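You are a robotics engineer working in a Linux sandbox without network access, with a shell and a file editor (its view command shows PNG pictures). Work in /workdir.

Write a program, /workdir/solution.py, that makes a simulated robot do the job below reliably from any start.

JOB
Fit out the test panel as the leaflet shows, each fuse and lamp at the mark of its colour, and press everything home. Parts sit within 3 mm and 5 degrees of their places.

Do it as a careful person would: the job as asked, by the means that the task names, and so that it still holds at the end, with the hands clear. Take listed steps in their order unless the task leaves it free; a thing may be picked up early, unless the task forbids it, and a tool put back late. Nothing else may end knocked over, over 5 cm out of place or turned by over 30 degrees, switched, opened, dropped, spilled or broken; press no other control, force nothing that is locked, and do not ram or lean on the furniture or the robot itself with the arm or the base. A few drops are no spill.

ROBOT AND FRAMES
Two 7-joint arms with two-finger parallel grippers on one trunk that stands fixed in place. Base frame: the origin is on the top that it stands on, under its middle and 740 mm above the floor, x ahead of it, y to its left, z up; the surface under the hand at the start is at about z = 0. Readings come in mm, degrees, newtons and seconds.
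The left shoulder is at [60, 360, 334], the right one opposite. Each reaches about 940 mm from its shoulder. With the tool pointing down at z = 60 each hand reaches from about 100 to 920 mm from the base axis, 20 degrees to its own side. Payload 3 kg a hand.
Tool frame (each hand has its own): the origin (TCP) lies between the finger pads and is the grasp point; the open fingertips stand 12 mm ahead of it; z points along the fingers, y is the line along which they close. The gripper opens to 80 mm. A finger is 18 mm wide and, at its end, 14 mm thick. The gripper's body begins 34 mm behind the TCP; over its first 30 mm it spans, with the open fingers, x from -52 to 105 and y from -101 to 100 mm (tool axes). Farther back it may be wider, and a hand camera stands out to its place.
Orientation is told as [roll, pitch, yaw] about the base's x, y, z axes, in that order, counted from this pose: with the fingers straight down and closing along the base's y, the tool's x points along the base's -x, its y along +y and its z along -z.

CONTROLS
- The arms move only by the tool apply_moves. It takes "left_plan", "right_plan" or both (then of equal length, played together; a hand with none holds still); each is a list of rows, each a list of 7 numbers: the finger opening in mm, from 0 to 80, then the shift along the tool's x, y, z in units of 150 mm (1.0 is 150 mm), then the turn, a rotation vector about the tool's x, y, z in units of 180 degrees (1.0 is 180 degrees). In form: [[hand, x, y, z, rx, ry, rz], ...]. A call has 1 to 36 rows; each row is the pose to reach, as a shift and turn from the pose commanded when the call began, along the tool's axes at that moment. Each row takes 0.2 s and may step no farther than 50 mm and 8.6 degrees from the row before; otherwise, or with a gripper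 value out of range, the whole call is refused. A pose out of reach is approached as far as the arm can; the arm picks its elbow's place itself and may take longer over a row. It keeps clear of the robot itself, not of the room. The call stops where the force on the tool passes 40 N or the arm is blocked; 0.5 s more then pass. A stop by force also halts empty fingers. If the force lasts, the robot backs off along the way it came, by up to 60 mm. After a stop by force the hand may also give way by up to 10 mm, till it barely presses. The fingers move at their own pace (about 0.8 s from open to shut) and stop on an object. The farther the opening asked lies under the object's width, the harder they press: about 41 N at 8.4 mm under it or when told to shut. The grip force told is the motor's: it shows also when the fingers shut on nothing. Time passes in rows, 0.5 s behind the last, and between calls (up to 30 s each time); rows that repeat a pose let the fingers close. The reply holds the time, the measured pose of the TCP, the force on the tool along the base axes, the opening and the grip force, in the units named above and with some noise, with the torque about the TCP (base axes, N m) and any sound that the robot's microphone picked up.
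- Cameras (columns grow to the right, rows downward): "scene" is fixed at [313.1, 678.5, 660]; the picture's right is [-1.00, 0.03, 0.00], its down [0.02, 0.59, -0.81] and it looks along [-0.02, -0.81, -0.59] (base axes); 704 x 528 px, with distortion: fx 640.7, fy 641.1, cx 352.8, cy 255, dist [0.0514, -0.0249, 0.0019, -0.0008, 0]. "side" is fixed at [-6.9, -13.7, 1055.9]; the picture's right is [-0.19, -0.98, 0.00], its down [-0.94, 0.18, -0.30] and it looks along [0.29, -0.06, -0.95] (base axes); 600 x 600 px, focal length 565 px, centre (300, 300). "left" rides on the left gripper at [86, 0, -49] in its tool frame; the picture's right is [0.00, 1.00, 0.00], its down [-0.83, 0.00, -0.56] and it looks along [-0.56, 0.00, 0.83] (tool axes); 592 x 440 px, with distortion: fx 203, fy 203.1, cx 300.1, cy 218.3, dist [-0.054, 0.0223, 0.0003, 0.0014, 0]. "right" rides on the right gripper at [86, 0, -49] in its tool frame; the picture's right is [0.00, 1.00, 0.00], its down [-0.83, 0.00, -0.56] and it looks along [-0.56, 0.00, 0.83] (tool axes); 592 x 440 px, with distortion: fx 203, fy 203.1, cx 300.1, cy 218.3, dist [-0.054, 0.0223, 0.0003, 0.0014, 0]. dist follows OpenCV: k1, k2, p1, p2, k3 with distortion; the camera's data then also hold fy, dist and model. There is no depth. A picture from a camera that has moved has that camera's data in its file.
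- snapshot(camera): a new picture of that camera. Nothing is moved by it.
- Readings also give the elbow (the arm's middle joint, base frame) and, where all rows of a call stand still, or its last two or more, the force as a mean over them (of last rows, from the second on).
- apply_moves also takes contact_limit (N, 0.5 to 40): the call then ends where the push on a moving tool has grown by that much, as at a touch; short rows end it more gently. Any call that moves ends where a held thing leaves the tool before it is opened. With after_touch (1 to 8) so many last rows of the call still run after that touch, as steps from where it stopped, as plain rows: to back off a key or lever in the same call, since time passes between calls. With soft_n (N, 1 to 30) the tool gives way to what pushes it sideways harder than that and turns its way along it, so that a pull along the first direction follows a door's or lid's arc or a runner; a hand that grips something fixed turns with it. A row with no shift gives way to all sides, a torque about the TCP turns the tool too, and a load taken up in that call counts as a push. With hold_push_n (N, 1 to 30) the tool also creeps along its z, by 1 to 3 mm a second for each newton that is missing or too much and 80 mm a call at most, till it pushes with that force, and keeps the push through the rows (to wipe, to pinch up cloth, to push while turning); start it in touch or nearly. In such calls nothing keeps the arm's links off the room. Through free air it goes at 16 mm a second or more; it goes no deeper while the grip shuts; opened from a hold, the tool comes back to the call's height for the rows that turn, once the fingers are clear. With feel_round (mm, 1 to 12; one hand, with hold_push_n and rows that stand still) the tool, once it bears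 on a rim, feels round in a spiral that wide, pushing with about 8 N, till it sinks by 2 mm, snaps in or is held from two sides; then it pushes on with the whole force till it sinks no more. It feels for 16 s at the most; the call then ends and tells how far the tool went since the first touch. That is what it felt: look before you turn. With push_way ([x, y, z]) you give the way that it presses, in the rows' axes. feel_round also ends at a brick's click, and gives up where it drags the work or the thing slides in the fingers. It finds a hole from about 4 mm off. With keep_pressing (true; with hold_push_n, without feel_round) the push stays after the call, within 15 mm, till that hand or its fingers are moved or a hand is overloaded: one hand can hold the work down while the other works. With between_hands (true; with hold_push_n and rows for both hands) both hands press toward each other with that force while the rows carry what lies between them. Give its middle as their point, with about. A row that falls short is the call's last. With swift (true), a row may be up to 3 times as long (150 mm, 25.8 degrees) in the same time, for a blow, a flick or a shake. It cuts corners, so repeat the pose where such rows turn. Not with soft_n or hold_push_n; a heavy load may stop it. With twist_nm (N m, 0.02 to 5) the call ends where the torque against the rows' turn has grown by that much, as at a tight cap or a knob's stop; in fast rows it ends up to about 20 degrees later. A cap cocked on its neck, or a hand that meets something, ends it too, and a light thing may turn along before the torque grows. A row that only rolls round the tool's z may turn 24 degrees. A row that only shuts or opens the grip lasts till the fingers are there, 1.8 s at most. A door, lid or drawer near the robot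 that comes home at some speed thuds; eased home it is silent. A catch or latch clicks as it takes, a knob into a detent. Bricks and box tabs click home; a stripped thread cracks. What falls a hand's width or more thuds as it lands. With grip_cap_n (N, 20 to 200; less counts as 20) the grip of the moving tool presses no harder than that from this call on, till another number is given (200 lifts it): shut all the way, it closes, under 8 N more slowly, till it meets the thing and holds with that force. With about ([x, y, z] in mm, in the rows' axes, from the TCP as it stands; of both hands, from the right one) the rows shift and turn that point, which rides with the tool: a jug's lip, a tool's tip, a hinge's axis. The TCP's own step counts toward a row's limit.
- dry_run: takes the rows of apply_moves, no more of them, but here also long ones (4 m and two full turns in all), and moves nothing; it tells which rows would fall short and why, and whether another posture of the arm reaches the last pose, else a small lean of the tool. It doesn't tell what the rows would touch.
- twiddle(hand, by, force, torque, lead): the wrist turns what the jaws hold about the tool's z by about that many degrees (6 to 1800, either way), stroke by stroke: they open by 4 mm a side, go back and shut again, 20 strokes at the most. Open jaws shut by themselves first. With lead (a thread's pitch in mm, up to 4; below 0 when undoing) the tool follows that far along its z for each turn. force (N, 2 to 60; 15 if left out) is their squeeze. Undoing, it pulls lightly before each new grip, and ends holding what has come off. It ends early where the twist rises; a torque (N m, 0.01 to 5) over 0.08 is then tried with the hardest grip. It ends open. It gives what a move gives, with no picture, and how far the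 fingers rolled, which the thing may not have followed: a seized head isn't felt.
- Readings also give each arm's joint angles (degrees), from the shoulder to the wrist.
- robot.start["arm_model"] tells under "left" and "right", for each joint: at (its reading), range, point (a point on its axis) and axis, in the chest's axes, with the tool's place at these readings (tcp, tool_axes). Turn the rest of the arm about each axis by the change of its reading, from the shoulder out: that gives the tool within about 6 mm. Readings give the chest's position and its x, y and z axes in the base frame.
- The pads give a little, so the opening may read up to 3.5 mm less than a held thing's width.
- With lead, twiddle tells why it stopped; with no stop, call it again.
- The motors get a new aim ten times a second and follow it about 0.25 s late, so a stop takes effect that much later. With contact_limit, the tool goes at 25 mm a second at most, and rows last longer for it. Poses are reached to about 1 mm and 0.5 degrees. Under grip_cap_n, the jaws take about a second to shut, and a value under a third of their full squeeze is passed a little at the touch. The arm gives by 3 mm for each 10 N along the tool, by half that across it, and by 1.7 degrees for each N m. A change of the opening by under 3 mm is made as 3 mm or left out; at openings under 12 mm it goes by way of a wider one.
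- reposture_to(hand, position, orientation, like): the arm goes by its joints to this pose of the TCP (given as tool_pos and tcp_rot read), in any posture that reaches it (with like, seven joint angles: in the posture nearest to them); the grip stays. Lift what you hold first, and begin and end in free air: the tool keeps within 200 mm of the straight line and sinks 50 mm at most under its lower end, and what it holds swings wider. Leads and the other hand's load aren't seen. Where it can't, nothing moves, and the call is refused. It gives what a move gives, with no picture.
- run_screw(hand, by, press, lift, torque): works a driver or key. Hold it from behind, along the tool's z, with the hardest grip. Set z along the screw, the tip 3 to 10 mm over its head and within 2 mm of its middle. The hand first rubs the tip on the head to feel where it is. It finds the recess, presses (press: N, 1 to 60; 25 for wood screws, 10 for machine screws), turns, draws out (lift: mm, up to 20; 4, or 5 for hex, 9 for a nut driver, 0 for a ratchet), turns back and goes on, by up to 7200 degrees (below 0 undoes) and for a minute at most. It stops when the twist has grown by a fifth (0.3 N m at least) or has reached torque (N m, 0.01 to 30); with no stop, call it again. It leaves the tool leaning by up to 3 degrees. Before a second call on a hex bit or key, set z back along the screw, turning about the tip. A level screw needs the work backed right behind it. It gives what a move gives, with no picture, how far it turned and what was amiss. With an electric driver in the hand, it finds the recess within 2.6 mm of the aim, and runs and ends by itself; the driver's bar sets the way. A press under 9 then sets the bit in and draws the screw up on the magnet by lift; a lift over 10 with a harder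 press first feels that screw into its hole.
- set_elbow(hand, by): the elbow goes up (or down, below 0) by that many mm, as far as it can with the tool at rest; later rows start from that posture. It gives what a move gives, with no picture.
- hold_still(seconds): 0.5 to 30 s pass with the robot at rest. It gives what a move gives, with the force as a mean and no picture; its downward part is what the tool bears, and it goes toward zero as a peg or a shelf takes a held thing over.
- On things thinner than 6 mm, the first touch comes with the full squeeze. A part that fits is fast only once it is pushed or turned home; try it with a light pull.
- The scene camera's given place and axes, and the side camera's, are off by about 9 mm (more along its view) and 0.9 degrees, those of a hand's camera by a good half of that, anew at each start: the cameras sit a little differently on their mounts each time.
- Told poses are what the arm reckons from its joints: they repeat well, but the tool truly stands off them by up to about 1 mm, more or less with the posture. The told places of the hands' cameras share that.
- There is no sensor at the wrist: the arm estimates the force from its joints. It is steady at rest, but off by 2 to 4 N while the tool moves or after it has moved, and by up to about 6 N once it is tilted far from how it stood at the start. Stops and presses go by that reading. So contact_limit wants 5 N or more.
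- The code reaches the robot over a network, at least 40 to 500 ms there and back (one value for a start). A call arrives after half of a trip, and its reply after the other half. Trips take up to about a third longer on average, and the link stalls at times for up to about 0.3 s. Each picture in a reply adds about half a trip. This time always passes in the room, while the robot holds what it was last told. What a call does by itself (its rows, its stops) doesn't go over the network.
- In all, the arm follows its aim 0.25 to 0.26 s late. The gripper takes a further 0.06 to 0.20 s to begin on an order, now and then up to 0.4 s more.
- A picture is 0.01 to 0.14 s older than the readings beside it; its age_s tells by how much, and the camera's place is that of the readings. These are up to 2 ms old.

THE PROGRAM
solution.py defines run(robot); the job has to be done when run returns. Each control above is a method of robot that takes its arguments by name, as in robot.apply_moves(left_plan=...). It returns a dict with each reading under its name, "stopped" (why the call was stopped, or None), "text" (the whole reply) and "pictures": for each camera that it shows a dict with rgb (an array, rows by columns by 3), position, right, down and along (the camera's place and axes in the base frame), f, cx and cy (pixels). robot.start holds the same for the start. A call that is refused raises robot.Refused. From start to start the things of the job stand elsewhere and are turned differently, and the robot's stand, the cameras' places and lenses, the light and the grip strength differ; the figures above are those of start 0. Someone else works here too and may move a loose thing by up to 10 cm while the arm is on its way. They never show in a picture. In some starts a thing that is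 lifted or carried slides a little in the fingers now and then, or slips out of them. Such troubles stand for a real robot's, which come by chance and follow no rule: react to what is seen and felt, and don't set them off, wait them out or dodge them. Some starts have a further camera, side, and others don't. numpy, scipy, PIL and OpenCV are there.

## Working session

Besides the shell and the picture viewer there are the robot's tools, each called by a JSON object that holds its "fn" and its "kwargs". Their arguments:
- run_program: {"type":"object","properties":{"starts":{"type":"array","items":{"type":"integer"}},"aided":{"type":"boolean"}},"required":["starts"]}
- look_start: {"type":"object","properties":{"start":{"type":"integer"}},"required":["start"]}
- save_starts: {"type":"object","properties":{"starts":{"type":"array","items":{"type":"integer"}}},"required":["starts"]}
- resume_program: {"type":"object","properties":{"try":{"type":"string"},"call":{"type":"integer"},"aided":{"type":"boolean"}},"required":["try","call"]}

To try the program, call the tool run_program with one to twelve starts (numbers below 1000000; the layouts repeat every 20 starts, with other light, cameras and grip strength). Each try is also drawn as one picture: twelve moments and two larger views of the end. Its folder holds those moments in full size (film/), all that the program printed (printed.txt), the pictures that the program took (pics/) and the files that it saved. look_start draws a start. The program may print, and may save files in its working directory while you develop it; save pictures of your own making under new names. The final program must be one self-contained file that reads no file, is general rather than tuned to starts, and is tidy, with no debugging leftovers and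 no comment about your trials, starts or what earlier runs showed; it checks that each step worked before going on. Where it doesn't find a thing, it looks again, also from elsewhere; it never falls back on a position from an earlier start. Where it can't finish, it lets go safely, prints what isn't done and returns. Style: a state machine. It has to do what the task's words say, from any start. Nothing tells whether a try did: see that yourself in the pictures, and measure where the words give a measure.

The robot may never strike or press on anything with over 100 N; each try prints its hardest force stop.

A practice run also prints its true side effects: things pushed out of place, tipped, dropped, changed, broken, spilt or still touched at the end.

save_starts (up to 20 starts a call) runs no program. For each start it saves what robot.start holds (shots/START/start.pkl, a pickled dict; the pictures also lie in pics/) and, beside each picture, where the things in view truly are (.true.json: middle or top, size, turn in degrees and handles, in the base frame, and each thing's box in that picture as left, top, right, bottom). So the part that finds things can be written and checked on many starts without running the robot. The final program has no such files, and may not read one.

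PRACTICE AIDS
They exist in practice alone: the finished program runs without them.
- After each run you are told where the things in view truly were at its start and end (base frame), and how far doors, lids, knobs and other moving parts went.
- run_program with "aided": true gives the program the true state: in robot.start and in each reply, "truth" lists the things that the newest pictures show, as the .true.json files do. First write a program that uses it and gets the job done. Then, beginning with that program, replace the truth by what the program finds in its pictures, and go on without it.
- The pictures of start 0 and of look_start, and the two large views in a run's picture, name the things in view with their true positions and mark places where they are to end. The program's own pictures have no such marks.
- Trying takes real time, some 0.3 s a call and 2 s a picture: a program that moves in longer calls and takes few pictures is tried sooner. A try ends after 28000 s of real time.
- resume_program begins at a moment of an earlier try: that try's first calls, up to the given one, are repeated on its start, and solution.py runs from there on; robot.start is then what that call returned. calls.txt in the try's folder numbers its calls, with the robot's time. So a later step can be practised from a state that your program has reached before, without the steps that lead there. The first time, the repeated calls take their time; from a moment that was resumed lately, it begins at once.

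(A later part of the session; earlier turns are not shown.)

```bash
cd /workdir && cat src/f_job.py; cat dev/harness.py dev/build.sh
```

```text
# ---------------------------------------------------------------- the job

@dataclass(eq=False)
class Part:
    kind: Kind
    seat: np.ndarray        # its home in the panel's frame
    body: Body = None       # where it was last seen; None while it is missing
    level: bool = False     # it rests on a floor of known height
    home: bool = False
    tries: int = 0


def parts_list(marks):
    """The parts in the order of the leaflet's steps."""
    columns = list(zip(COLUMNS, marks))[::-1]
    places = [(FUSES[colour], FUSE_X, y) for y, colour in columns]
    places += [(COVER, FUSE_X, y) for y, _ in columns]
    places += [(LAMPS[colour], LAMP_X, y) for y, colour in columns]
    places += [(SMALL_CAN, CAN_X, ROWS[1]), (BIG_CAN, CAN_X, ROWS[0]), (KNOB, *KNOB_AT)]
    places += [(RELAY, RELAY_X, y) for y in ROWS]
    return [Part(kind, frame((x, y, kind.seated))) for kind, x, y in places]


class State(Enum):
    SURVEY = auto()
    NEXT_PART = auto()
    SEARCH = auto()
    PLAN = auto()
    APPROACH = auto()
    GRASP = auto()
    LIFT = auto()
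    CARRY = auto()
    ALIGN = auto()
    PRESS = auto()
    RELEASE = auto()
    VERIFY = auto()
    DROPPED = auto()
    FINISH = auto()
    DONE = auto()


SEEN = 0.45             # least score of a sighting
MOST_TRIES = 10
REST = (370, 420)
LOOKOUTS = ([(340, 160), (380, 300), (340, 440)],
            [(450, 20), (280, 20), (280, 230), (450, 230), (450, 560), (280, 560)])
CALIBRATION_ANGLES = ((0, 15), (-40, 15), (0, 0), (40, 15), (0, 35))


class Job:
    """The state machine. Each state is the method of its name and returns the next state."""

    def __init__(self, robot):
        self.robot = robot
        self.arms = [Arm(robot, side) for side in ('left', 'right')]
        self.panel = None
        self.parts, self.holders = [], []
        self.part = self.move = None
        self.held = None        # the pose of the part in the tool frame, while it is in the fingers
        self.unreachable = set()
        self.seatings = 0

    def run(self):
        state = State.SURVEY
        while state is not State.DONE:
            try:
                state = getattr(self, state.name.lower())()
            except self.robot.Refused as refusal:
                print(f'A call was refused: {refusal}')
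                state = State.DONE if state is State.FINISH else State.FINISH

    # ------------------------------------------------------------ what is known

    def others(self):
        """Everything known but the part in work."""
        return [self.panel] + [part.body for part in self.parts if part.body and part is not self.part]

    def obstacles(self):
        """The things to keep off; beyond the board's far edge the leaflet's slope counts as solid."""
        far = self.panel.points[:, 0].max()
        slope = [box(far + 525 + 0.55 * z, 0, 0, z + 20, 1000, 1700) for z in range(0, 260, 20)]
        return self.others() + self.holders + [Body(slope, np.eye(4))]

    def floor(self):
        return Relief([Body(self.panel.solids[:3], self.panel.pose)])

    def seat(self):
        return self.panel.pose @ self.part.seat

    def off_seat(self, body):
        """How far a part is beside its home and above it, and by how many degrees it is turned."""
        local = inv(self.seat()) @ body.pose
        shift = placed(local, body.solids[0].middle) - body.solids[0].middle
        period = self.part.kind.period
        turn = abs(wrapped(heading(local[:3, 0]), period)) if period else 0
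        return norm(shift[:2]), shift[2], max(tilt_of(local), turn)

    def put_on_record(self, part, body):
        """Notes where a part is; if it rests squarely on a floor, its height and tilt are taken from that."""
        part.body, part.level = body, False
        ground = self.floor().under(body.middle)
        for stance, raised in product(part.kind.stances, {part.kind.raised, 0}):
            axis = 0 if abs(stance[2, 0]) < 0.5 else 2
            pose = frame(yaw=heading(body.pose[:3, axis]) - heading(stance[:3, axis])) @ shifted(stance, z=ground + raised)
            level = Body(body.solids, shifted(pose, *(body.middle - Body(body.solids, pose).middle)[:2]))
            if norm(turn_between(level.pose, body.pose)) < 7 and abs(level.middle[2] - body.middle[2]) < 2.5:
                part.body, part.level = level, True
                return

    # ------------------------------------------------------------ moving about

    def use(self, arm):
        """Makes an arm the working one, after parking the other."""
        if arm is not self.arm:
            self.park()
            self.arm = arm

    def park(self):
        self.go(self.arm.lookout(*REST))

    def travel(self, target, rise_only=False):
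        """Goes to above a pose, high enough to clear all that is known, with room for a load to slide."""
        arm, part = self.arm, self.part
        points = hand_points(round(max(arm.asked, arm.opening)))
        height, bodies = target[2, 3], []
        if self.panel:
            bodies = self.obstacles() + ([part.body] if part and part.body and self.held is None else [])
        relief = Relief(bodies)
        for pose in [arm.pose] + tool_path(arm.pose, target, int(norm((target - arm.pose)[:3, 3]) / 15) + 8):
            height = max(height, pose[2, 3] + 12 - relief.gap(placed(pose, points), 10))
            if self.held is not None:
                height = max(height, pose[2, 3] + 26 - relief.gap(Body(part.kind.solids, pose @ self.held).points, 25))
        if height > arm.pose[2, 3] + 3 and not arm.move(shifted(arm.pose, z=height - arm.pose[2, 3]), step=30):
            return False
        return rise_only or arm.move(shifted(target, z=height - target[2, 3]))

    def go(self, target):
        return self.travel(target) and (self.arm.pose[2, 3] < target[2, 3] + 5 or self.arm.move(target))

    def look_around(self, stations):
        """Pictures of both hands, each from these stations on its own side."""
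        views = []
        for arm in sorted(self.arms, key=lambda arm: arm is not self.arm):
            self.use(arm)
            arm.asked = 80
            for station in stations:
                self.go(arm.lookout(*station))
                views.append(arm.look())
        return views

    # ------------------------------------------------------------ looking

    def spot_missing(self, views, margin, fallen):
        """Searches the pictures for all missing parts, on the board and within a margin around it."""
        board = placed(self.panel.pose, BOARD.points)[:, :2]
        area = (board.min(0) - margin, board.max(0) + (min(margin, 20), margin))
        floor, sightings = self.floor(), []
        known = [self.panel] + [part.body for part in self.parts if part.body]
        for kind in {part.kind: None for part in self.parts if not part.body}:
            stances = kind.stances if fallen else [frame((0, 0, kind.raised))]
            sightings += [(score, kind, body) for score, body in
                          find_part(kind, views, stances, area, floor.under, known) if score > SEEN]
        for _, kind, body in sorted(sightings, key=lambda sighting: -sighting[0]):
            part = next((part for part in self.parts if part.kind is kind and not part.body), None)
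            if part and all(norm(body.middle - other.body.middle) > 18 for other in self.parts if other.body):
                self.put_on_record(part, body)

    def follow(self, view):
        """Finds the part in work again in a close picture; tells how far it was off, or None if it is not there."""
        part, others = self.part, self.others()
        before = part.body
        contrast = Contrast(part.kind.solids, [view], others)
        stance = shifted(before.pose, *-before.pose[:3, 3] * (1, 1, 0))
        for radius in (0, 120):
            body = before
            if radius:
                area = (before.middle[:2] - radius, before.middle[:2] + radius)
                found = find_part(part.kind, [view], [stance], area, lambda points: 0, others)
                body = found[0][1] if found else before
            loose = 0 if part.level else 1
            for reaches in ((4, 3), (2, 1.5)):
                body, support = fit_pose([view], body, (3, 3, 0.01 + loose, 0.01 + 3 * loose, 0.01 + 3 * loose, 4),
                                         others, reaches)
            if (contrast(body, [view], others)[0] + support) / 2 > SEEN:
                part.body = body
                return norm(body.middle - before.middle)
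        return None

    def measure_held(self, view):
        """Measures how the part sits in the fingers now; tells how far it has slid down, or None if it is gone."""
        if self.arm.opening < 5:
            return None
        solids, expected = self.part.kind.solids, view.tool @ self.held
        contrast = Contrast(solids, [view], ())
        best, best_score = None, 0.3
        for slide in (0, 3, -3, 6, -6, 9, -9, 12, 15, 18, 21, 24):
            body = Body(solids, shifted(expected, z=-slide))
            pivot = frame(view.tool[:3, 3], tool_angles(view.tool)[0])
            body, support = fit_pose([view], body, (0.3, 0.8, 2, 0.3, 1, 0.4), (), (2, 1.5), pivot)
            score = (contrast(body, [view])[0] + 2 * support) / 3 - (0.05 if slide else 0)
            if score > best_score:
                best, best_score = body, score
        if best is None:
            return 0.0
        self.held = inv(view.tool) @ best.pose
        return Body(solids, expected).middle[2] - best.middle[2]

    def measure_panel(self, view):
        """Corrects the panel's place by its features around the socket in work."""
        blockers = self.others()[1:]
        if self.held is not None:
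            blockers.append(Body(self.part.kind.solids, view.tool @ self.held))
        panel, support = fit_pose([view], self.panel, (2, 2, 0.15, 0.01, 0.01, 0.4), blockers,
                                  pivot=frame(self.seat()[:3, 3]), within=110)
        if support > 0.5:
            self.panel = panel

    # ------------------------------------------------------------ states

    def survey(self):
        """Finds the panel, calibrates both hand cameras on it, and finds the parts."""
        for arm in self.arms:
            arm.move(shifted(arm.pose, z=max(0, 280 - arm.pose[2, 3])))
            arm.move(arm.lookout(*REST, arm.pose[2, 3]))
        views, found = [], None
        for stations in LOOKOUTS:
            views += self.look_around(stations)
            for arm in self.arms:
                pixels = np.vstack([view.rgb.reshape(-1, 3) for view in views if view.camera is arm.camera])
                arm.camera.white = pixels[pixels[:, 2] >= np.percentile(pixels[:, 2], 97)].mean(0)
            if found := find_panel(views):
                break
        if not found:
            print('The panel was not found.')
            return State.FINISH
        panel, marks = found
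        self.panel = Body(panel.solids, frame((*panel.pose[:2, 3], PANEL_TOP), heading(panel.pose[:3, 0])))
        self.parts = parts_list(marks)
        for arm in sorted(self.arms, key=lambda arm: arm is not self.arm):
            if not self.calibrate_camera(arm):
                print(f'The {arm.side} camera could not be calibrated.')
                return State.FINISH
        for view in views:
            view.maps.clear()
        self.spot_missing(views, margin=0, fallen=False)
        self.holders = [Body(part.kind.holder, part.body.pose) for part in self.parts if part.level and part.kind.holder]
        return State.NEXT_PART

    def calibrate_camera(self, arm):
        self.use(arm)
        for distance in (175, 200):
            views = []
            for yaw, pitch in CALIBRATION_ANGLES:
                tool = tool_frame(self.panel.pose[:3, 3], yaw, pitch)
                aim = arm.camera.seat[:3, 3] + distance * np.array([-0.25, 0, 0.97])
                self.go(tool @ frame(-aim))
                views.append(arm.look())
            panel, support = calibrate(arm.camera, views, self.panel)
            if support > 0.65:
                self.panel = Body(panel.solids, frame(panel.pose[:3, 3], heading(panel.pose[:3, 0])))
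                return True
        return False

    def next_part(self):
        self.part = next((part for part in self.parts if not part.home), None)
        self.unreachable.clear()
        return State.PLAN if self.part else State.FINISH

    def search(self):
        """Looks for a missing part, from more and more places."""
        views = []
        for stations, margin in zip(LOOKOUTS, (100, 300)):
            views += self.look_around(stations)
            self.spot_missing(views, margin, fallen=True)
            if self.part.body:
                return State.PLAN
        print(f'The {self.part.kind.name} was not found.')
        return State.FINISH

    def plan_move(self, goals):
        part, relief = self.part, Relief(self.obstacles())
        for arm in sorted(self.arms, key=lambda arm: norm(part.body.middle[:2] - arm.shoulder)):
            plans = [plan for _, plan in plans_for(arm, part.kind, part.body, goals, relief)
                     if plan.key not in self.unreachable]
            for plan in plans[:25]:
                pick, place = part.body.pose @ plan.grip, plan.goal @ plan.grip
                over = [shifted(pose, z=80) for pose in (pick, place)]
                if arm.reaches([over[0], pick, over[0], over[1], place]):
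                    return plan
        return None

    def plan(self):
        part = self.part
        part.tries += 1
        if part.tries > MOST_TRIES:
            return State.FINISH
        if not part.body:
            return State.SEARCH
        seat, period = self.seat(), part.kind.period
        if period:
            goals = [(0, seat @ frame(yaw=yaw)) for yaw in range(0, 360, period)]
        else:
            goals = [(abs(yaw) + 40 * bool(yaw), seat @ frame(yaw=yaw)) for yaw in ROUND]
        self.move = self.plan_move(goals)
        if not self.move:
            print(f'No way was found to take the {part.kind.name}.')
            return State.FINISH
        self.use(self.move.arm)
        return State.APPROACH

    def fell_short(self):
        self.unreachable.add(self.move.key)
        return State.PLAN

    def approach(self):
        """Hovers over the part and looks, until the hand stands right over where the part is."""
        arm, part = self.arm, self.part
        planned = part.body
        arm.asked = min(self.move.width + SPARE_AT_PICK, 80)
        for _ in range(12):
            if not self.travel(shifted(part.body.pose @ self.move.grip, z=30)):
                return self.fell_short()
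            off = self.follow(arm.look())
            if off is None:
                part.body = None
                return State.PLAN
            if norm(part.body.middle - planned.middle) > 5 or norm(turn_between(part.body.pose, planned.pose)) > 8:
                return State.PLAN
            if off < 1.5:
                return State.GRASP
        return State.PLAN

    def grasp(self):
        arm, part = self.arm, self.part
        over = arm.pose
        target = part.body.pose @ self.move.grip
        arm.move(shifted(target, z=over[2, 3] - target[2, 3]))
        if arm.feel(target, limit=10):
            view = arm.look()
            off = self.follow(view)
            if off is not None and off < 2:
                arm.set_fingers(0)
                if -4 < arm.opening - self.move.width < 2.5:
                    self.held = inv(view.tool) @ part.body.pose
                    self.held[1, 3] -= placed(self.held, part.body.solids[0].middle)[1]
                    self.seatings = 0
                    beside, above, turn = self.off_seat(part.body)
                    return State.PRESS if beside < 2 and above < part.kind.entry and turn < 8 else State.LIFT
                arm.set_fingers(self.move.width + SPARE_AT_PICK)
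        arm.rise(over[2, 3] - arm.pose[2, 3])
        return State.PLAN

    def lift(self):
        arm = self.arm
        arm.feel(shifted(arm.pose, z=18), step=6, limit=15)
        self.travel(self.move.goal @ inv(self.held), rise_only=True)
        if self.measure_held(arm.look()) is None:
            return State.DROPPED
        return State.CARRY

    def carry(self):
        self.travel(shifted(self.move.goal @ inv(self.held), z=self.part.kind.entry))
        return State.ALIGN

    def home_tool(self):
        """The pose of the tool that puts the held part home."""
        turn = heading(self.move.goal[:3, 0]) - heading(self.panel.pose[:3, 0])
        goal = self.seat() @ frame(yaw=15 * round(turn / 15))
        return goal @ inv(self.held)

    def align(self):
        """Lowers the part to just over its socket, measuring both in the same pictures."""
        arm = self.arm
        for _ in range(5):
            view = arm.look()
            if self.measure_held(view) is None:
                return State.DROPPED
            self.measure_panel(view)
            hover = shifted(self.home_tool(), z=self.part.kind.entry + 6)
            miss = (hover - view.tool)[:3, 3]
            if norm(miss[:2]) < 1.5 and abs(miss[2]) < 4:
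                break
            if norm(miss[:2]) > 2 or miss[2] > 0:
                arm.move(shifted(hover, z=max(0, -miss[2])))
            if not arm.feel(hover) and arm.stopped:
                arm.rise(8)
        for _ in range(3):
            arm.feel(shifted(hover, z=-3))
            if norm((hover - arm.pose)[:2, 3]) < 0.3:
                break
        return State.PRESS

    def press(self):
        """Pushes the part in until it is at its depth and, if it is of that sort, has clicked."""
        arm, kind = self.arm, self.part.kind
        arm.clicks = 0
        self.seatings += 1
        arm.feel(shifted(self.home_tool(), z=-1), step=2.5, limit=6)
        for attempt in range(3):
            arm.push_down(kind.push + 3 * attempt, 14, soft_n=3)
            view = arm.look()
            if self.measure_held(view) is None:
                return State.DROPPED
            beside, above, turn = self.off_seat(Body(kind.solids, view.tool @ self.held))
            if above < 1.5 and (arm.clicks or not kind.clicks or attempt):
                return State.RELEASE
            if above > 2.5 and attempt < 2:
                arm.rise(3)
                arm.push_down(kind.push, 3, feel_round=3)
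        if self.seatings == 3:
            return State.RELEASE
        arm.feel(shifted(self.home_tool(), z=kind.entry + 8), limit=20)
        return State.ALIGN

    def release(self):
        arm = self.arm
        self.part.body, self.part.level = Body(self.part.kind.solids, arm.pose @ self.held), False
        self.held = None
        arm.set_fingers(self.move.width + SPARE_AT_PLACE)
        arm.rise(35)
        return State.VERIFY

    def verify(self):
        part, view = self.part, self.arm.look()
        self.measure_panel(view)
        others = self.others()
        home = Body(part.kind.solids, self.seat() @ frame(yaw=heading((inv(self.seat()) @ part.body.pose)[:3, 0])))
        body, support = fit_pose([view], home, (0.4, 0.4, 2, 1.5, 3, 2), others, (3, 2, 1.5))
        beside, above, turn = self.off_seat(body)
        part.home = support > 0.45 and beside < 2 and above < 2 and turn < 4
        part.body = home if part.home else body
        return State.NEXT_PART if part.home else State.PLAN

    def dropped(self):
        self.held = self.part.body = None
        self.arm.rise(30)
        return State.PLAN

    def finish(self):
        """Lets go of what is held, clears both hands, and says what is not done."""
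        arm = self.arm
        if self.held is not None:
            arm.feel(shifted(arm.pose, z=-arm.pose[2, 3]))
            self.held = None
            arm.set_fingers(arm.opening + SPARE_AT_PLACE)
            arm.rise(35)
        self.park()
        missing = [part.kind.name for part in self.parts if not part.home]
        if missing or not self.parts:
            print('Not done:', ', '.join(missing) or 'no part was fitted')
        else:
            print('All parts are fitted and pressed home.')
        return State.DONE


def run(robot):
    Job(robot).run()


# ======== development harness (not part of the final program)
import pickle, time, traceback, sys
np.set_printoptions(precision=1, suppress=True, linewidth=200)
LOG, TXT = [], []
def log(*a): TXT.append(' '.join(f'{x:.2f}' if isinstance(x,(float,np.floating)) else str(x) for x in a))
def six(T): return np.r_[T[:3,3],Rotation.from_matrix(T[:3,:3]).as_rotvec(degrees=True)]
def tool6(T): return np.r_[T[:3,3],tool_angles(T)]
NOW={'state':'','t':0,'n':0,'truth':None}
class Spy:
    def __init__(s,robot): s._r=robot; s.start=robot.start; s.Refused=robot.Refused
    def __getattr__(s,name):
        def call(**kw):
            if name=='apply_moves' and HOOK: kw=HOOK(s._r,kw) or kw
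            r=getattr(s._r,name)(**kw); NOW['n']+=1; NOW['t']=r.get('t',NOW['t']); NOW['truth']=r.get('truth',NOW['truth'])
            if name=='apply_moves':
                side='left' if 'left_plan' in kw else 'right'; NOW['read']=r
                ex=[l for l in r['text'].split('\n') if not l.startswith(('t:','left_','right_','chest','right joints','left joints'))]
                log('     mv',NOW['n'],side[0],len(kw[side+'_plan']),{k:v for k,v in kw.items() if 'plan' not in k and k!='push_way'} or '',np.array(r[side+'_tool_pos']),np.array(r[side+'_tcp_rot']),'F',np.array(r[side+'_contact_force']),'w',r[side+'_opening'],'J',np.array(r[side+'_joint angles']).round().astype(int),' | '.join(ex)[:160])
            elif name=='dry_run': log('     dry',r['text'][:150].replace('\n',' '))
            elif name=='snapshot':
                LOG.append((NOW['state'],dict(pictures=r['pictures'],read=NOW.get('read'),n=NOW['n'],truth=r.get('truth')))); log('     pic',len(LOG)-1)
            return r
        return call
HOOK=None
def wrap(cls,name,after):
    f=getattr(cls,name)
    def g(self,*a,**k):
        r=f(self,*a,**k); after(self,r,*a); return r
    setattr(cls,name,g)
_fit=fit_pose
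def fit_pose(*a,**k):
    r=_fit(*a,**k); NOW['sup']=r[1]; return r
wrap(Job,'follow',lambda s,r,v:log('   follow',r,six(s.part.body.pose),'sup',NOW['sup'],'level',s.part.level))
wrap(Job,'measure_held',lambda s,r,v:log('   held',r,'' if r is None else six(frame(yaw=-tool_angles(v.tool)[0])@shifted(v.tool,*-v.tool[:3,3])@s.held),NOW.get('hs')))
wrap(Job,'measure_panel',lambda s,r,v:log('   panel',six(s.panel.pose),'sup',NOW['sup'],'seat',s.seat()[:3,3]))
wrap(Job,'off_seat',lambda s,r,b:log('   off_seat',np.array(r),'sup',NOW['sup']))
wrap(Job,'put_on_record',lambda s,r,p,b:log('   found',p.kind.name,six(b.pose),p.level))
wrap(Job,'plan_move',lambda s,r,*a:log('   plan',r and (r.key,tool6(s.part.body.pose@r.grip),tool6(r.goal@r.grip))))
wrap(Job,'calibrate_camera',lambda s,r,a:log('   cal',a.side,r,six(a.camera.error),six(s.panel.pose),a.camera.white))
PATH=[]
def _state(name):
    f=getattr(Job,name)
    def g(self):
        NOW['state']=f"{self.part.kind.name if self.part else ''} {name}"; NOW['job']=self; t=time.process_time()
        log('##',NOW['state'],'t',NOW['t'],'call',NOW['n'])
        if name=='next_part': PATH.append([])
        elif PATH: PATH[-1].append((self.part.kind.name if self.part else '',name))
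        r=f(self); log('   cpu',time.process_time()-t)
        if STOP and STOP(self,name,r): return State.DONE
        return r
    setattr(Job,name,g)
STOP=None
for _s in State:
    if _s is not State.DONE: _state(_s.name.lower())
NORMAL='plan approach grasp lift carry align press release verify'.split()
def run(robot):
    LOG.append(('start',robot.start))
    try: Job(Spy(robot)).run()
    except Exception: print(traceback.format_exc()[-900:])
    for p in PATH:
        if p and [n for _,n in p] not in (NORMAL,['finish']): print(p[0][0],':',' '.join(n[:4] for _,n in p)[:300])
    open('log.txt','w').write('\n'.join(TXT)+'\n'); pickle.dump(LOG,open('log.pkl','wb'))
#!/bin/bash
# build.sh [extra dev files]: clean program when called with "clean"
cd /workdir
if [ "$1" = clean ]; then cat src/*.py > solution.py; else cat src/*.py dev/harness.py "$@" > solution.py; fi
python -c "import ast;ast.parse(open('solution.py').read())" && wc -l solution.py
```

{"fn": "run_program", "kwargs": {"starts": [1]}}

```text
start 1: the program ran to its end; ended at 639 s after 391 calls; force stops 0; side effects: none; picture: runs/011_start1/film.png
truly, at the start (base frame, mm): big can capacitor middle [325.0, -355.0, 47.0], turned -90.0 degrees; small can capacitor middle [325.0, -435.0, 41.0], turned -90.0 degrees; red fuse middle [280.0, 159.0, 24.0], turned -90.0 degrees; yellow fuse middle [280.0, 94.0, 24.0], turned -90.0 degrees; blue fuse middle [280.0, 224.0, 24.0], turned -90.0 degrees; porcelain fuse cover middle [400.0, 225.0, 33.0], turned -90.0 degrees; porcelain fuse cover middle [400.0, 160.0, 33.0], turned -90.0 degrees; porcelain fuse cover middle [400.0, 95.0, 33.0], turned -90.0 degrees; red pilot lamp middle [205.0, 95.0, 31.0], turned -90.0 degrees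; yellow pilot lamp middle [205.0, 225.0, 31.0], turned -90.0 degrees; blue pilot lamp middle [205.0, 160.0, 31.0], turned -90.0 degrees; mushroom knob middle [410.0, -395.0, 25.0], turned -90.0 degrees; plug-in relay middle [235.0, -355.0, 40.0], turned -90.0 degrees; plug-in relay middle [235.0, -435.0, 40.0], turned -90.0 degrees; test panel leaflet middle [595.0, -129.0, 133.0], turned -90.0 degrees; panel parts board middle [325.0, -120.0, 13.0], turned -90.0 degrees
truly, at the end (base frame, mm): big can capacitor middle [325.0, -355.0, 47.0], turned -90.0 degrees; small can capacitor middle [325.0, -435.0, 41.0], turned -90.0 degrees; red fuse middle [241.0, 2.0, 56.0], turned -90.0 degrees; yellow fuse middle [241.0, -56.0, 56.0], turned -90.0 degrees; blue fuse middle [241.0, -114.0, 56.0], turned -90.0 degrees; porcelain fuse cover middle [240.0, -114.0, 57.0], turned -90.0 degrees; porcelain fuse cover middle [240.0, -56.0, 57.0], turned -89.0 degrees; porcelain fuse cover middle [240.0, 2.0, 57.0], turned -90.0 degrees; red pilot lamp middle [338.0, 2.0, 56.0], turned -60.0 degrees; yellow pilot lamp middle [338.0, -56.0, 56.0], turned -90.0 degrees; blue pilot lamp middle [338.0, -114.0, 56.0], turned -85.0 degrees; mushroom knob middle [410.0, -395.0, 25.0], turned -90.0 degrees; plug-in relay middle [235.0, -355.0, 40.0], turned -90.0 degrees; plug-in relay middle [235.0, -435.0, 40.0], turned -90.0 degrees; towel middle [123.0, 600.0, 20.0], its own corners [[53.0, 642.0, 1.0], [11.0, 548.0, 16.0], [268.0, 559.0, 1.0], [219.0, 688.0, 1.0]], 28% lying open; test panel middle [280.0, -120.0, 36.0], turned -90.0 degrees
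Not done: small capacitor, big capacitor, knob, relay, relay
fuse cover : plan appr gras lift carr alig pres rele veri plan appr plan appr gras lift carr alig pres rele veri
yellow lamp : plan appr gras plan appr gras plan appr gras lift carr alig pres rele veri
small capacitor : plan appr plan sear plan appr plan sear plan appr plan sear plan appr plan sear plan appr plan sear plan fini
```

```bash
cd /workdir && cut -c1-260 runs/011_start1/log.txt | head -130
```

```text
##  survey t 0 call 0
     mv 1 l 2  [635.9 144.  316.2] [0.1 0.1 0. ] F [0.  0.1 0. ] w 80.00 J [ 14  12   7 105  -2  63  22] 
     mv 2 l 11  [369.9 420.2 316.7] [-0.2 24.9 -0.1] F [ 1.4 -0.4 -1.7] w 80.00 J [ -1 -24  -7 143  -6  86  -5] 
     mv 3 r 2  [ 446.8 -319.1  280.2] [ 0.1 -0.1 -0.3] F [ 1.1  1.6 -0.2] w 80.00 J [  1 -24   5 152   2  52   4] 
     mv 4 r 5  [ 370.6 -419.9  280.1] [ 0.  25.1  0. ] F [0.4 1.9 0.3] w 80.00 J [ -5 -21  -3 146  -5  80  -6] 
     mv 5 l 8  [340.  159.9 238.9] [ 0.1 25.  -0.1] F [-0.1  0.9 -0.9] w 80.00 J [ 16 -15  13 147  16  71  20] 
     pic 1
     mv 7 l 5  [379.4 300.7 239.7] [-0.1 25.  -0.1] F [-0.3 -0.7 -0.4] w 80.00 J [  6 -16   2 148   4  73   6] 
     pic 2
     mv 9 l 5  [339.5 439.7 240.8] [ 0.2 25.1  0.1] F [ 1.  -0.7 -0.5] w 80.00 J [ -4 -23  -8 154  -8  74  -7] 
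     pic 3
     mv 11 l 2  [371.  419.2 240. ] [ 0.3 25.1  0. ] F [ 0.3  0.9 -0.7] w 80.00 J [ -2 -18  -6 150  -6  73  -5] 
     mv 12 r 8  [ 339.7 -159.7  240.3] [-0.2 24.9  0. ] F [-0.3  0.5  0.7] w 80.00 J [ 13 -16  17 147  17  71  19] 
     pic 4
     mv 14 r 5  [ 379.6 -300.9  239. ] [ 0.5 25.   0.1] F [-0.4  2.9 -1.3] w 80.00 J [  3 -16   6 148   6  73   5] 
     pic 5
     mv 16 r 5  [ 340.1 -439.9  240.7] [ 0.1 25.1 -0.1] F [-0.1  2.3  2.1] w 80.00 J [ -8 -23  -5 154  -7  73  -8] 
     pic 6
     mv 18 r 10  [ 341.5 -132.2  141.4] [-0.4 15.2 -0.2] F [-1.3  0.7  0.9] w 80.00 J [ 16  -4  20 154  15  43  24] 
     pic 7
     mv 20 r 7  [ 325.9 -178.2  143. ] [  0.2  14.9 -39.8] F [-0.7  0.8 -0.5] w 80.00 J [ 14 -14  18 165  32  37  44] 
     pic 8
     mv 22 r 2  [ 325.4 -178.   158.2] [  0.1  14.9 -39.7] F [-0.1  1.9  0.8] w 80.00 J [ 14 -17  18 165  31  40  45] 
     mv 23 r 9  [ 312.2 -132.1  158.2] [-0.2 -0.2 -0.1] F [-0.2 -0.2  0.8] w 80.00 J [ 20 -17  26 166  15  30  32] 
     pic 9
     mv 25 r 9  [325.4 -85.9 143.4] [ 0.1 14.7 40.3] F [-1.5  2.5  0.2] w 80.00 J [ 22  -1  24 149   2  46   3] 
     pic 10
     mv 27 r 10  [ 373.7 -132.1  111.7] [-0.2 35.1 -0.4] F [-0.8  1.5  0.3] w 80.00 J [ 13  14  16 137  14  62  19] 
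     pic 11
   cal right True [ 0.3  6.1 -5.9  0.   0.  -0.5] [ 281.3 -120.1   34.6    0.     0.    -0.1] [240.8 212.  179.3]
     mv 29 r 6  [ 373.8 -131.9  240.5] [-0.1 35.  -0.3] F [-0.2  1.8  0.1] w 80.00 J [ 12  -2  16 133  16  80  21] 
     mv 30 r 9  [ 370.2 -420.   240. ] [ 0.  25.4  0. ] F [-1.1 -0.1  0.2] w 80.00 J [ -6 -18  -3 150  -5  73  -6] 
     mv 31 l 15  [ 357.1 -119.5  144.7] [-0.4 15.1  0.1] F [ 0.6  1.1 -1.1] w 80.00 J [ 33  23  23 118   5  49  52] 
     pic 12
     mv 33 l 7  [ 338.5 -167.3  141.7] [  0.  15. -40.] F [ 0.6  0.7 -0.7] w 80.00 J [ 37  32  26 104  -9  61  27] 
     pic 13
     mv 35 l 2  [ 338.4 -167.2  157.1] [  0.   15.  -39.9] F [ 0.6 -0.3 -1.7] w 80.00 J [ 37  31  26 104  -8  62  27] 
     mv 36 l 9  [ 325.  -119.2  158.2] [-0.1  0.  -0.2] F [ 0.3  0.5 -0.9] w 80.00 J [ 41  16  20 128  -8  38  67] 
     pic 14
     mv 38 l 9  [337.8 -72.1 141.4] [ 0.1 15.  40.2] F [-0.2 -0.7 -0.7] w 80.00 J [ 34  13  21 135  19  33  78] 
     pic 15
     mv 40 l 10  [ 387.1 -119.4  110.1] [ 0.3 34.8  0.2] F [ 1.3  0.1 -1.2] w 80.00 J [ 28  38  24 101  12  67  43] 
     pic 16
   cal left True [12.2  8.3  1.3 -0.2  0.2 -0.1] [ 279.7 -119.7   34.7    0.     0.     0.1] [213.5 186.2 155.5]
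   found knob [ 411.4 -395.3   10.3    1.3   -1.8  -22.4] True
   found blue lamp [204.8 159.2  12.1  -0.3   0.2  -0.2] True
   found red lamp [205.2  94.3  12.5  -1.3   0.3   1.5] True
   found yellow lamp [204.1 224.5  12.    1.3   1.6   5.5] True
   found red fuse [280.1 158.5  17.3  -0.   -1.    1.8] True
   found blue fuse [279.8 223.5  17.8  -0.   -1.2   0.5] True
   found relay [ 235.1 -435.1   11.     0.2    0.6    0.1] True
   found relay [ 235.2 -355.6   10.9   -0.5    0.5    0. ] True
   found fuse cover [ 398.9  224.5   11.9    0.7   -0.2 -180. ] True
   found yellow fuse [279.9  93.6  16.7  -0.2   0.4   1.5] True
   found fuse cover [ 399.6  159.    11.    -0.1   -2.1 -179.8] True
   found small capacitor [ 325.7 -436.1   11.    -1.2    0.3    1.3] True
   found fuse cover [400.   95.6  11.9   1.9  -4.5 178.1] True
   found big capacitor [ 324.9 -356.7   11.1   -1.5    0.5  -46. ] True
   cpu 16.92
##  next_part t 64.10 call 41
   cpu 0.00
## blue fuse plan t 64.10 call 41
     dry every row is in reach
   plan (('left', 0, 15, 15), array([279.7, 223.5,  30.7,   0.5,  15. ,   0. ]), array([ 239.7, -113.8,   62.7,    0.1,   15. ,    0. ]))
   cpu 0.11
## blue fuse approach t 64.10 call 42
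     mv 43 l 11  [278.8 223.   75.4] [-0.3 15.   0.4] F [ 1.  -0.7 -1.7] w 27.00 J [ 13  -4  19 172  22  27  12] 
     pic 17
   follow 1.07 [279.  224.3  15.7   0.   -0.    0.3] sup 0.81 level True
   cpu 0.08
## blue fuse grasp t 81.30 call 44
     mv 45 l 2  [279.5 224.5  75.3] [ 0.2 14.8  0.5] F [-0.2 -1.2 -1.9] w 27.00 J [ 13  -4  19 172  21  26  13] 
     mv 46 l 10 {'contact_limit': 10} [279.1 224.1  30.7] [-0.1 15.1  0.1] F [-0.3  0.2  0.8] w 27.00 J [ 13   9  18 170  19  16  12] 
     pic 18
   follow 0.54 [279.5 224.2  15.7  -0.   -0.   -0.1] sup 0.66 level True
     mv 48 l 3  [279.1 224.8  30.8] [-0.1 15.1  0.1] F [0.5 2.2 0.6] w 12.80 J [ 13   9  18 170  19  16  12] 
   off_seat [340.4 -32.    0.2] sup 0.66
   cpu 0.09
## blue fuse lift t 88.20 call 48
     mv 49 l 4 {'contact_limit': 15} [278.9 224.9  47.9] [-0.1 15.1  0.1] F [ 0.1  0.3 -2.7] w 12.80 J [ 12   4  19 171  20  20  12] 
     mv 50 l 3  [279.  224.4 100.4] [-0.1 15.1  0.1] F [ 0.7  0.6 -3. ] w 12.80 J [ 13 -11  19 172  21  34  12] 
     pic 19
   held 1.65 [  0.   -0.4 -16.4   0.   -0.7  -0.3] None
   cpu 0.28
## blue fuse carry t 91.30 call 51
     mv 52 l 10  [ 239.9 -113.9  100.1] [ 0.1 16.   0.4] F [ 0.3  1.3 -2.5] w 12.80 J [ 36  22  30 131   6  37  59] 
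   cpu 0.04
## blue fuse align t 94.70 call 52
     pic 20
   held 0.19 [ -0.1  -0.4 -16.6   0.2  -0.4  -0.1] None
   panel [ 279.9 -119.4   34.8    0.     0.    -0. ] sup 0.82 seat [ 239.9 -113.4   47.8]
     mv 54 l 5 {'contact_limit': 8} [ 239.7 -112.6   82.7] [-0.3 16.3  0.2] F [0.8 0.1 2. ] w 12.80 J [ 36  24  29 131   6  34  59] 
     pic 21
   held -0.13 [ -0.3  -0.5 -16.5  -0.2  -0.    0.2] None
   panel [ 279.9 -119.6   34.9    0.    -0.     0.1] sup 0.81 seat [ 239.9 -113.7   47.9]
     mv 56 l 2 {'contact_limit': 8} [ 240.9 -113.2   79.2] [ 0.2 16.  -0.1] F [ 0.1 -0.1  0.8] w 12.80 J [ 37  25  28 131   5  34  59] 
     mv 57 l 2 {'contact_limit': 8} [ 239.7 -113.8   79.2] [-0.1 16.7 -0.2] F [1.7 0.  0.6] w 12.80 J [ 36  25  29 131   6  35  58] 
     mv 58 l 2 {'contact_limit': 8} [ 240.  -112.8   80. ] [-0.3 16.3 -0.3] F [ 0.6  0.1 -0.8] w 12.80 J [ 36  25  29 131   5  34  59] 
   cpu 0.49
## blue fuse press t 101.40 call 58
     mv 59 l 8 {'contact_limit': 6} [ 241.5 -113.4   70.8] [ 0.1 16.2  0.1] F [-0.1 -0.4  0.1] w 12.80 J [ 37  26  28 131   5  33  59] stopped in row 6 (left hand): the force on the tool changed by as much as was asked; the commanded pose now lies on the row's
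     mv 60 l 14 {'hold_push_n': 22, 'soft_n': 3} [ 240.6 -113.2   63.5] [-0.4 16.5  0. ] F [-0.2 -2.1 20.4] w 12.80 J [ 37  27  28 131   5  32  59] heard: snap
     pic 22
   held -0.13 [  0.2  -0.6 -16.3  -0.3  -1.6   0.2] None
   off_seat [ 1.  -0.8  1.7] sup 0.16
   cpu 0.21
## blue fuse release t 107.10 call 61
     mv 62 l 3  [ 240.6 -113.2   63.6] [-0.4 16.5  0. ] F [ 0.7 -0.4  0.4] w 20.80 J [ 37  27  28 131   5  32  59] 
     mv 63 l 4  [ 239.  -110.9   90.4] [ 0.3 16.7  0.2] F [ 0.   0.6 -1.4] w 20.80 J [ 36  23  29 131   6  36  59] 
   cpu 0.01
## blue fuse verify t 111.30 call 63
     pic 23
   panel [ 280.1 -119.4   35.1    0.    -0.     0. ] sup 0.87 seat [ 240.1 -113.5   48.1]
   off_seat [0.1 0.1 1.5] sup 0.97
   cpu 0.06
## blue fuse next_part t 111.30 call 64
   cpu 0.00
## yellow fuse plan t 111.30 call 64
     dry every row is in reach
   plan (('left', 0, 12, 5), array([280. ,  93.6,  27.7,   1.5,   5. ,   0. ]), array([240. , -55.5,  60.1,   0. ,   5. ,   0. ]))
   cpu 0.06
## yellow fuse approach t 111.30 call 65
     mv 66 l 7  [279.   94.2  87.7] [0.  5.1 1.6] F [ 0.  -1.5 -0.2] w 26.80 J [ 24   1  26 164  11  19  42] 
     pic 24
   follow 0.81 [279.9  94.4  15.7  -0.   -0.    0.4] sup 0.79 level True
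   cpu 0.10
## yellow fuse grasp t 114.40 call 67
     mv 68 l 2  [280.4  94.1  87.4] [0.  5.2 0.6] F [ 0.1 -0.8 -0.9] w 26.80 J [ 24   1  26 163  10  19  41] 
     mv 69 l 13 {'contact_limit': 10} [280.3  94.   27.8] [-0.1  4.9  0.1] F [0.5 0.4 0.1] w 26.80 J [ 31  16  15 161  -4   7  50] 
     pic 25
```

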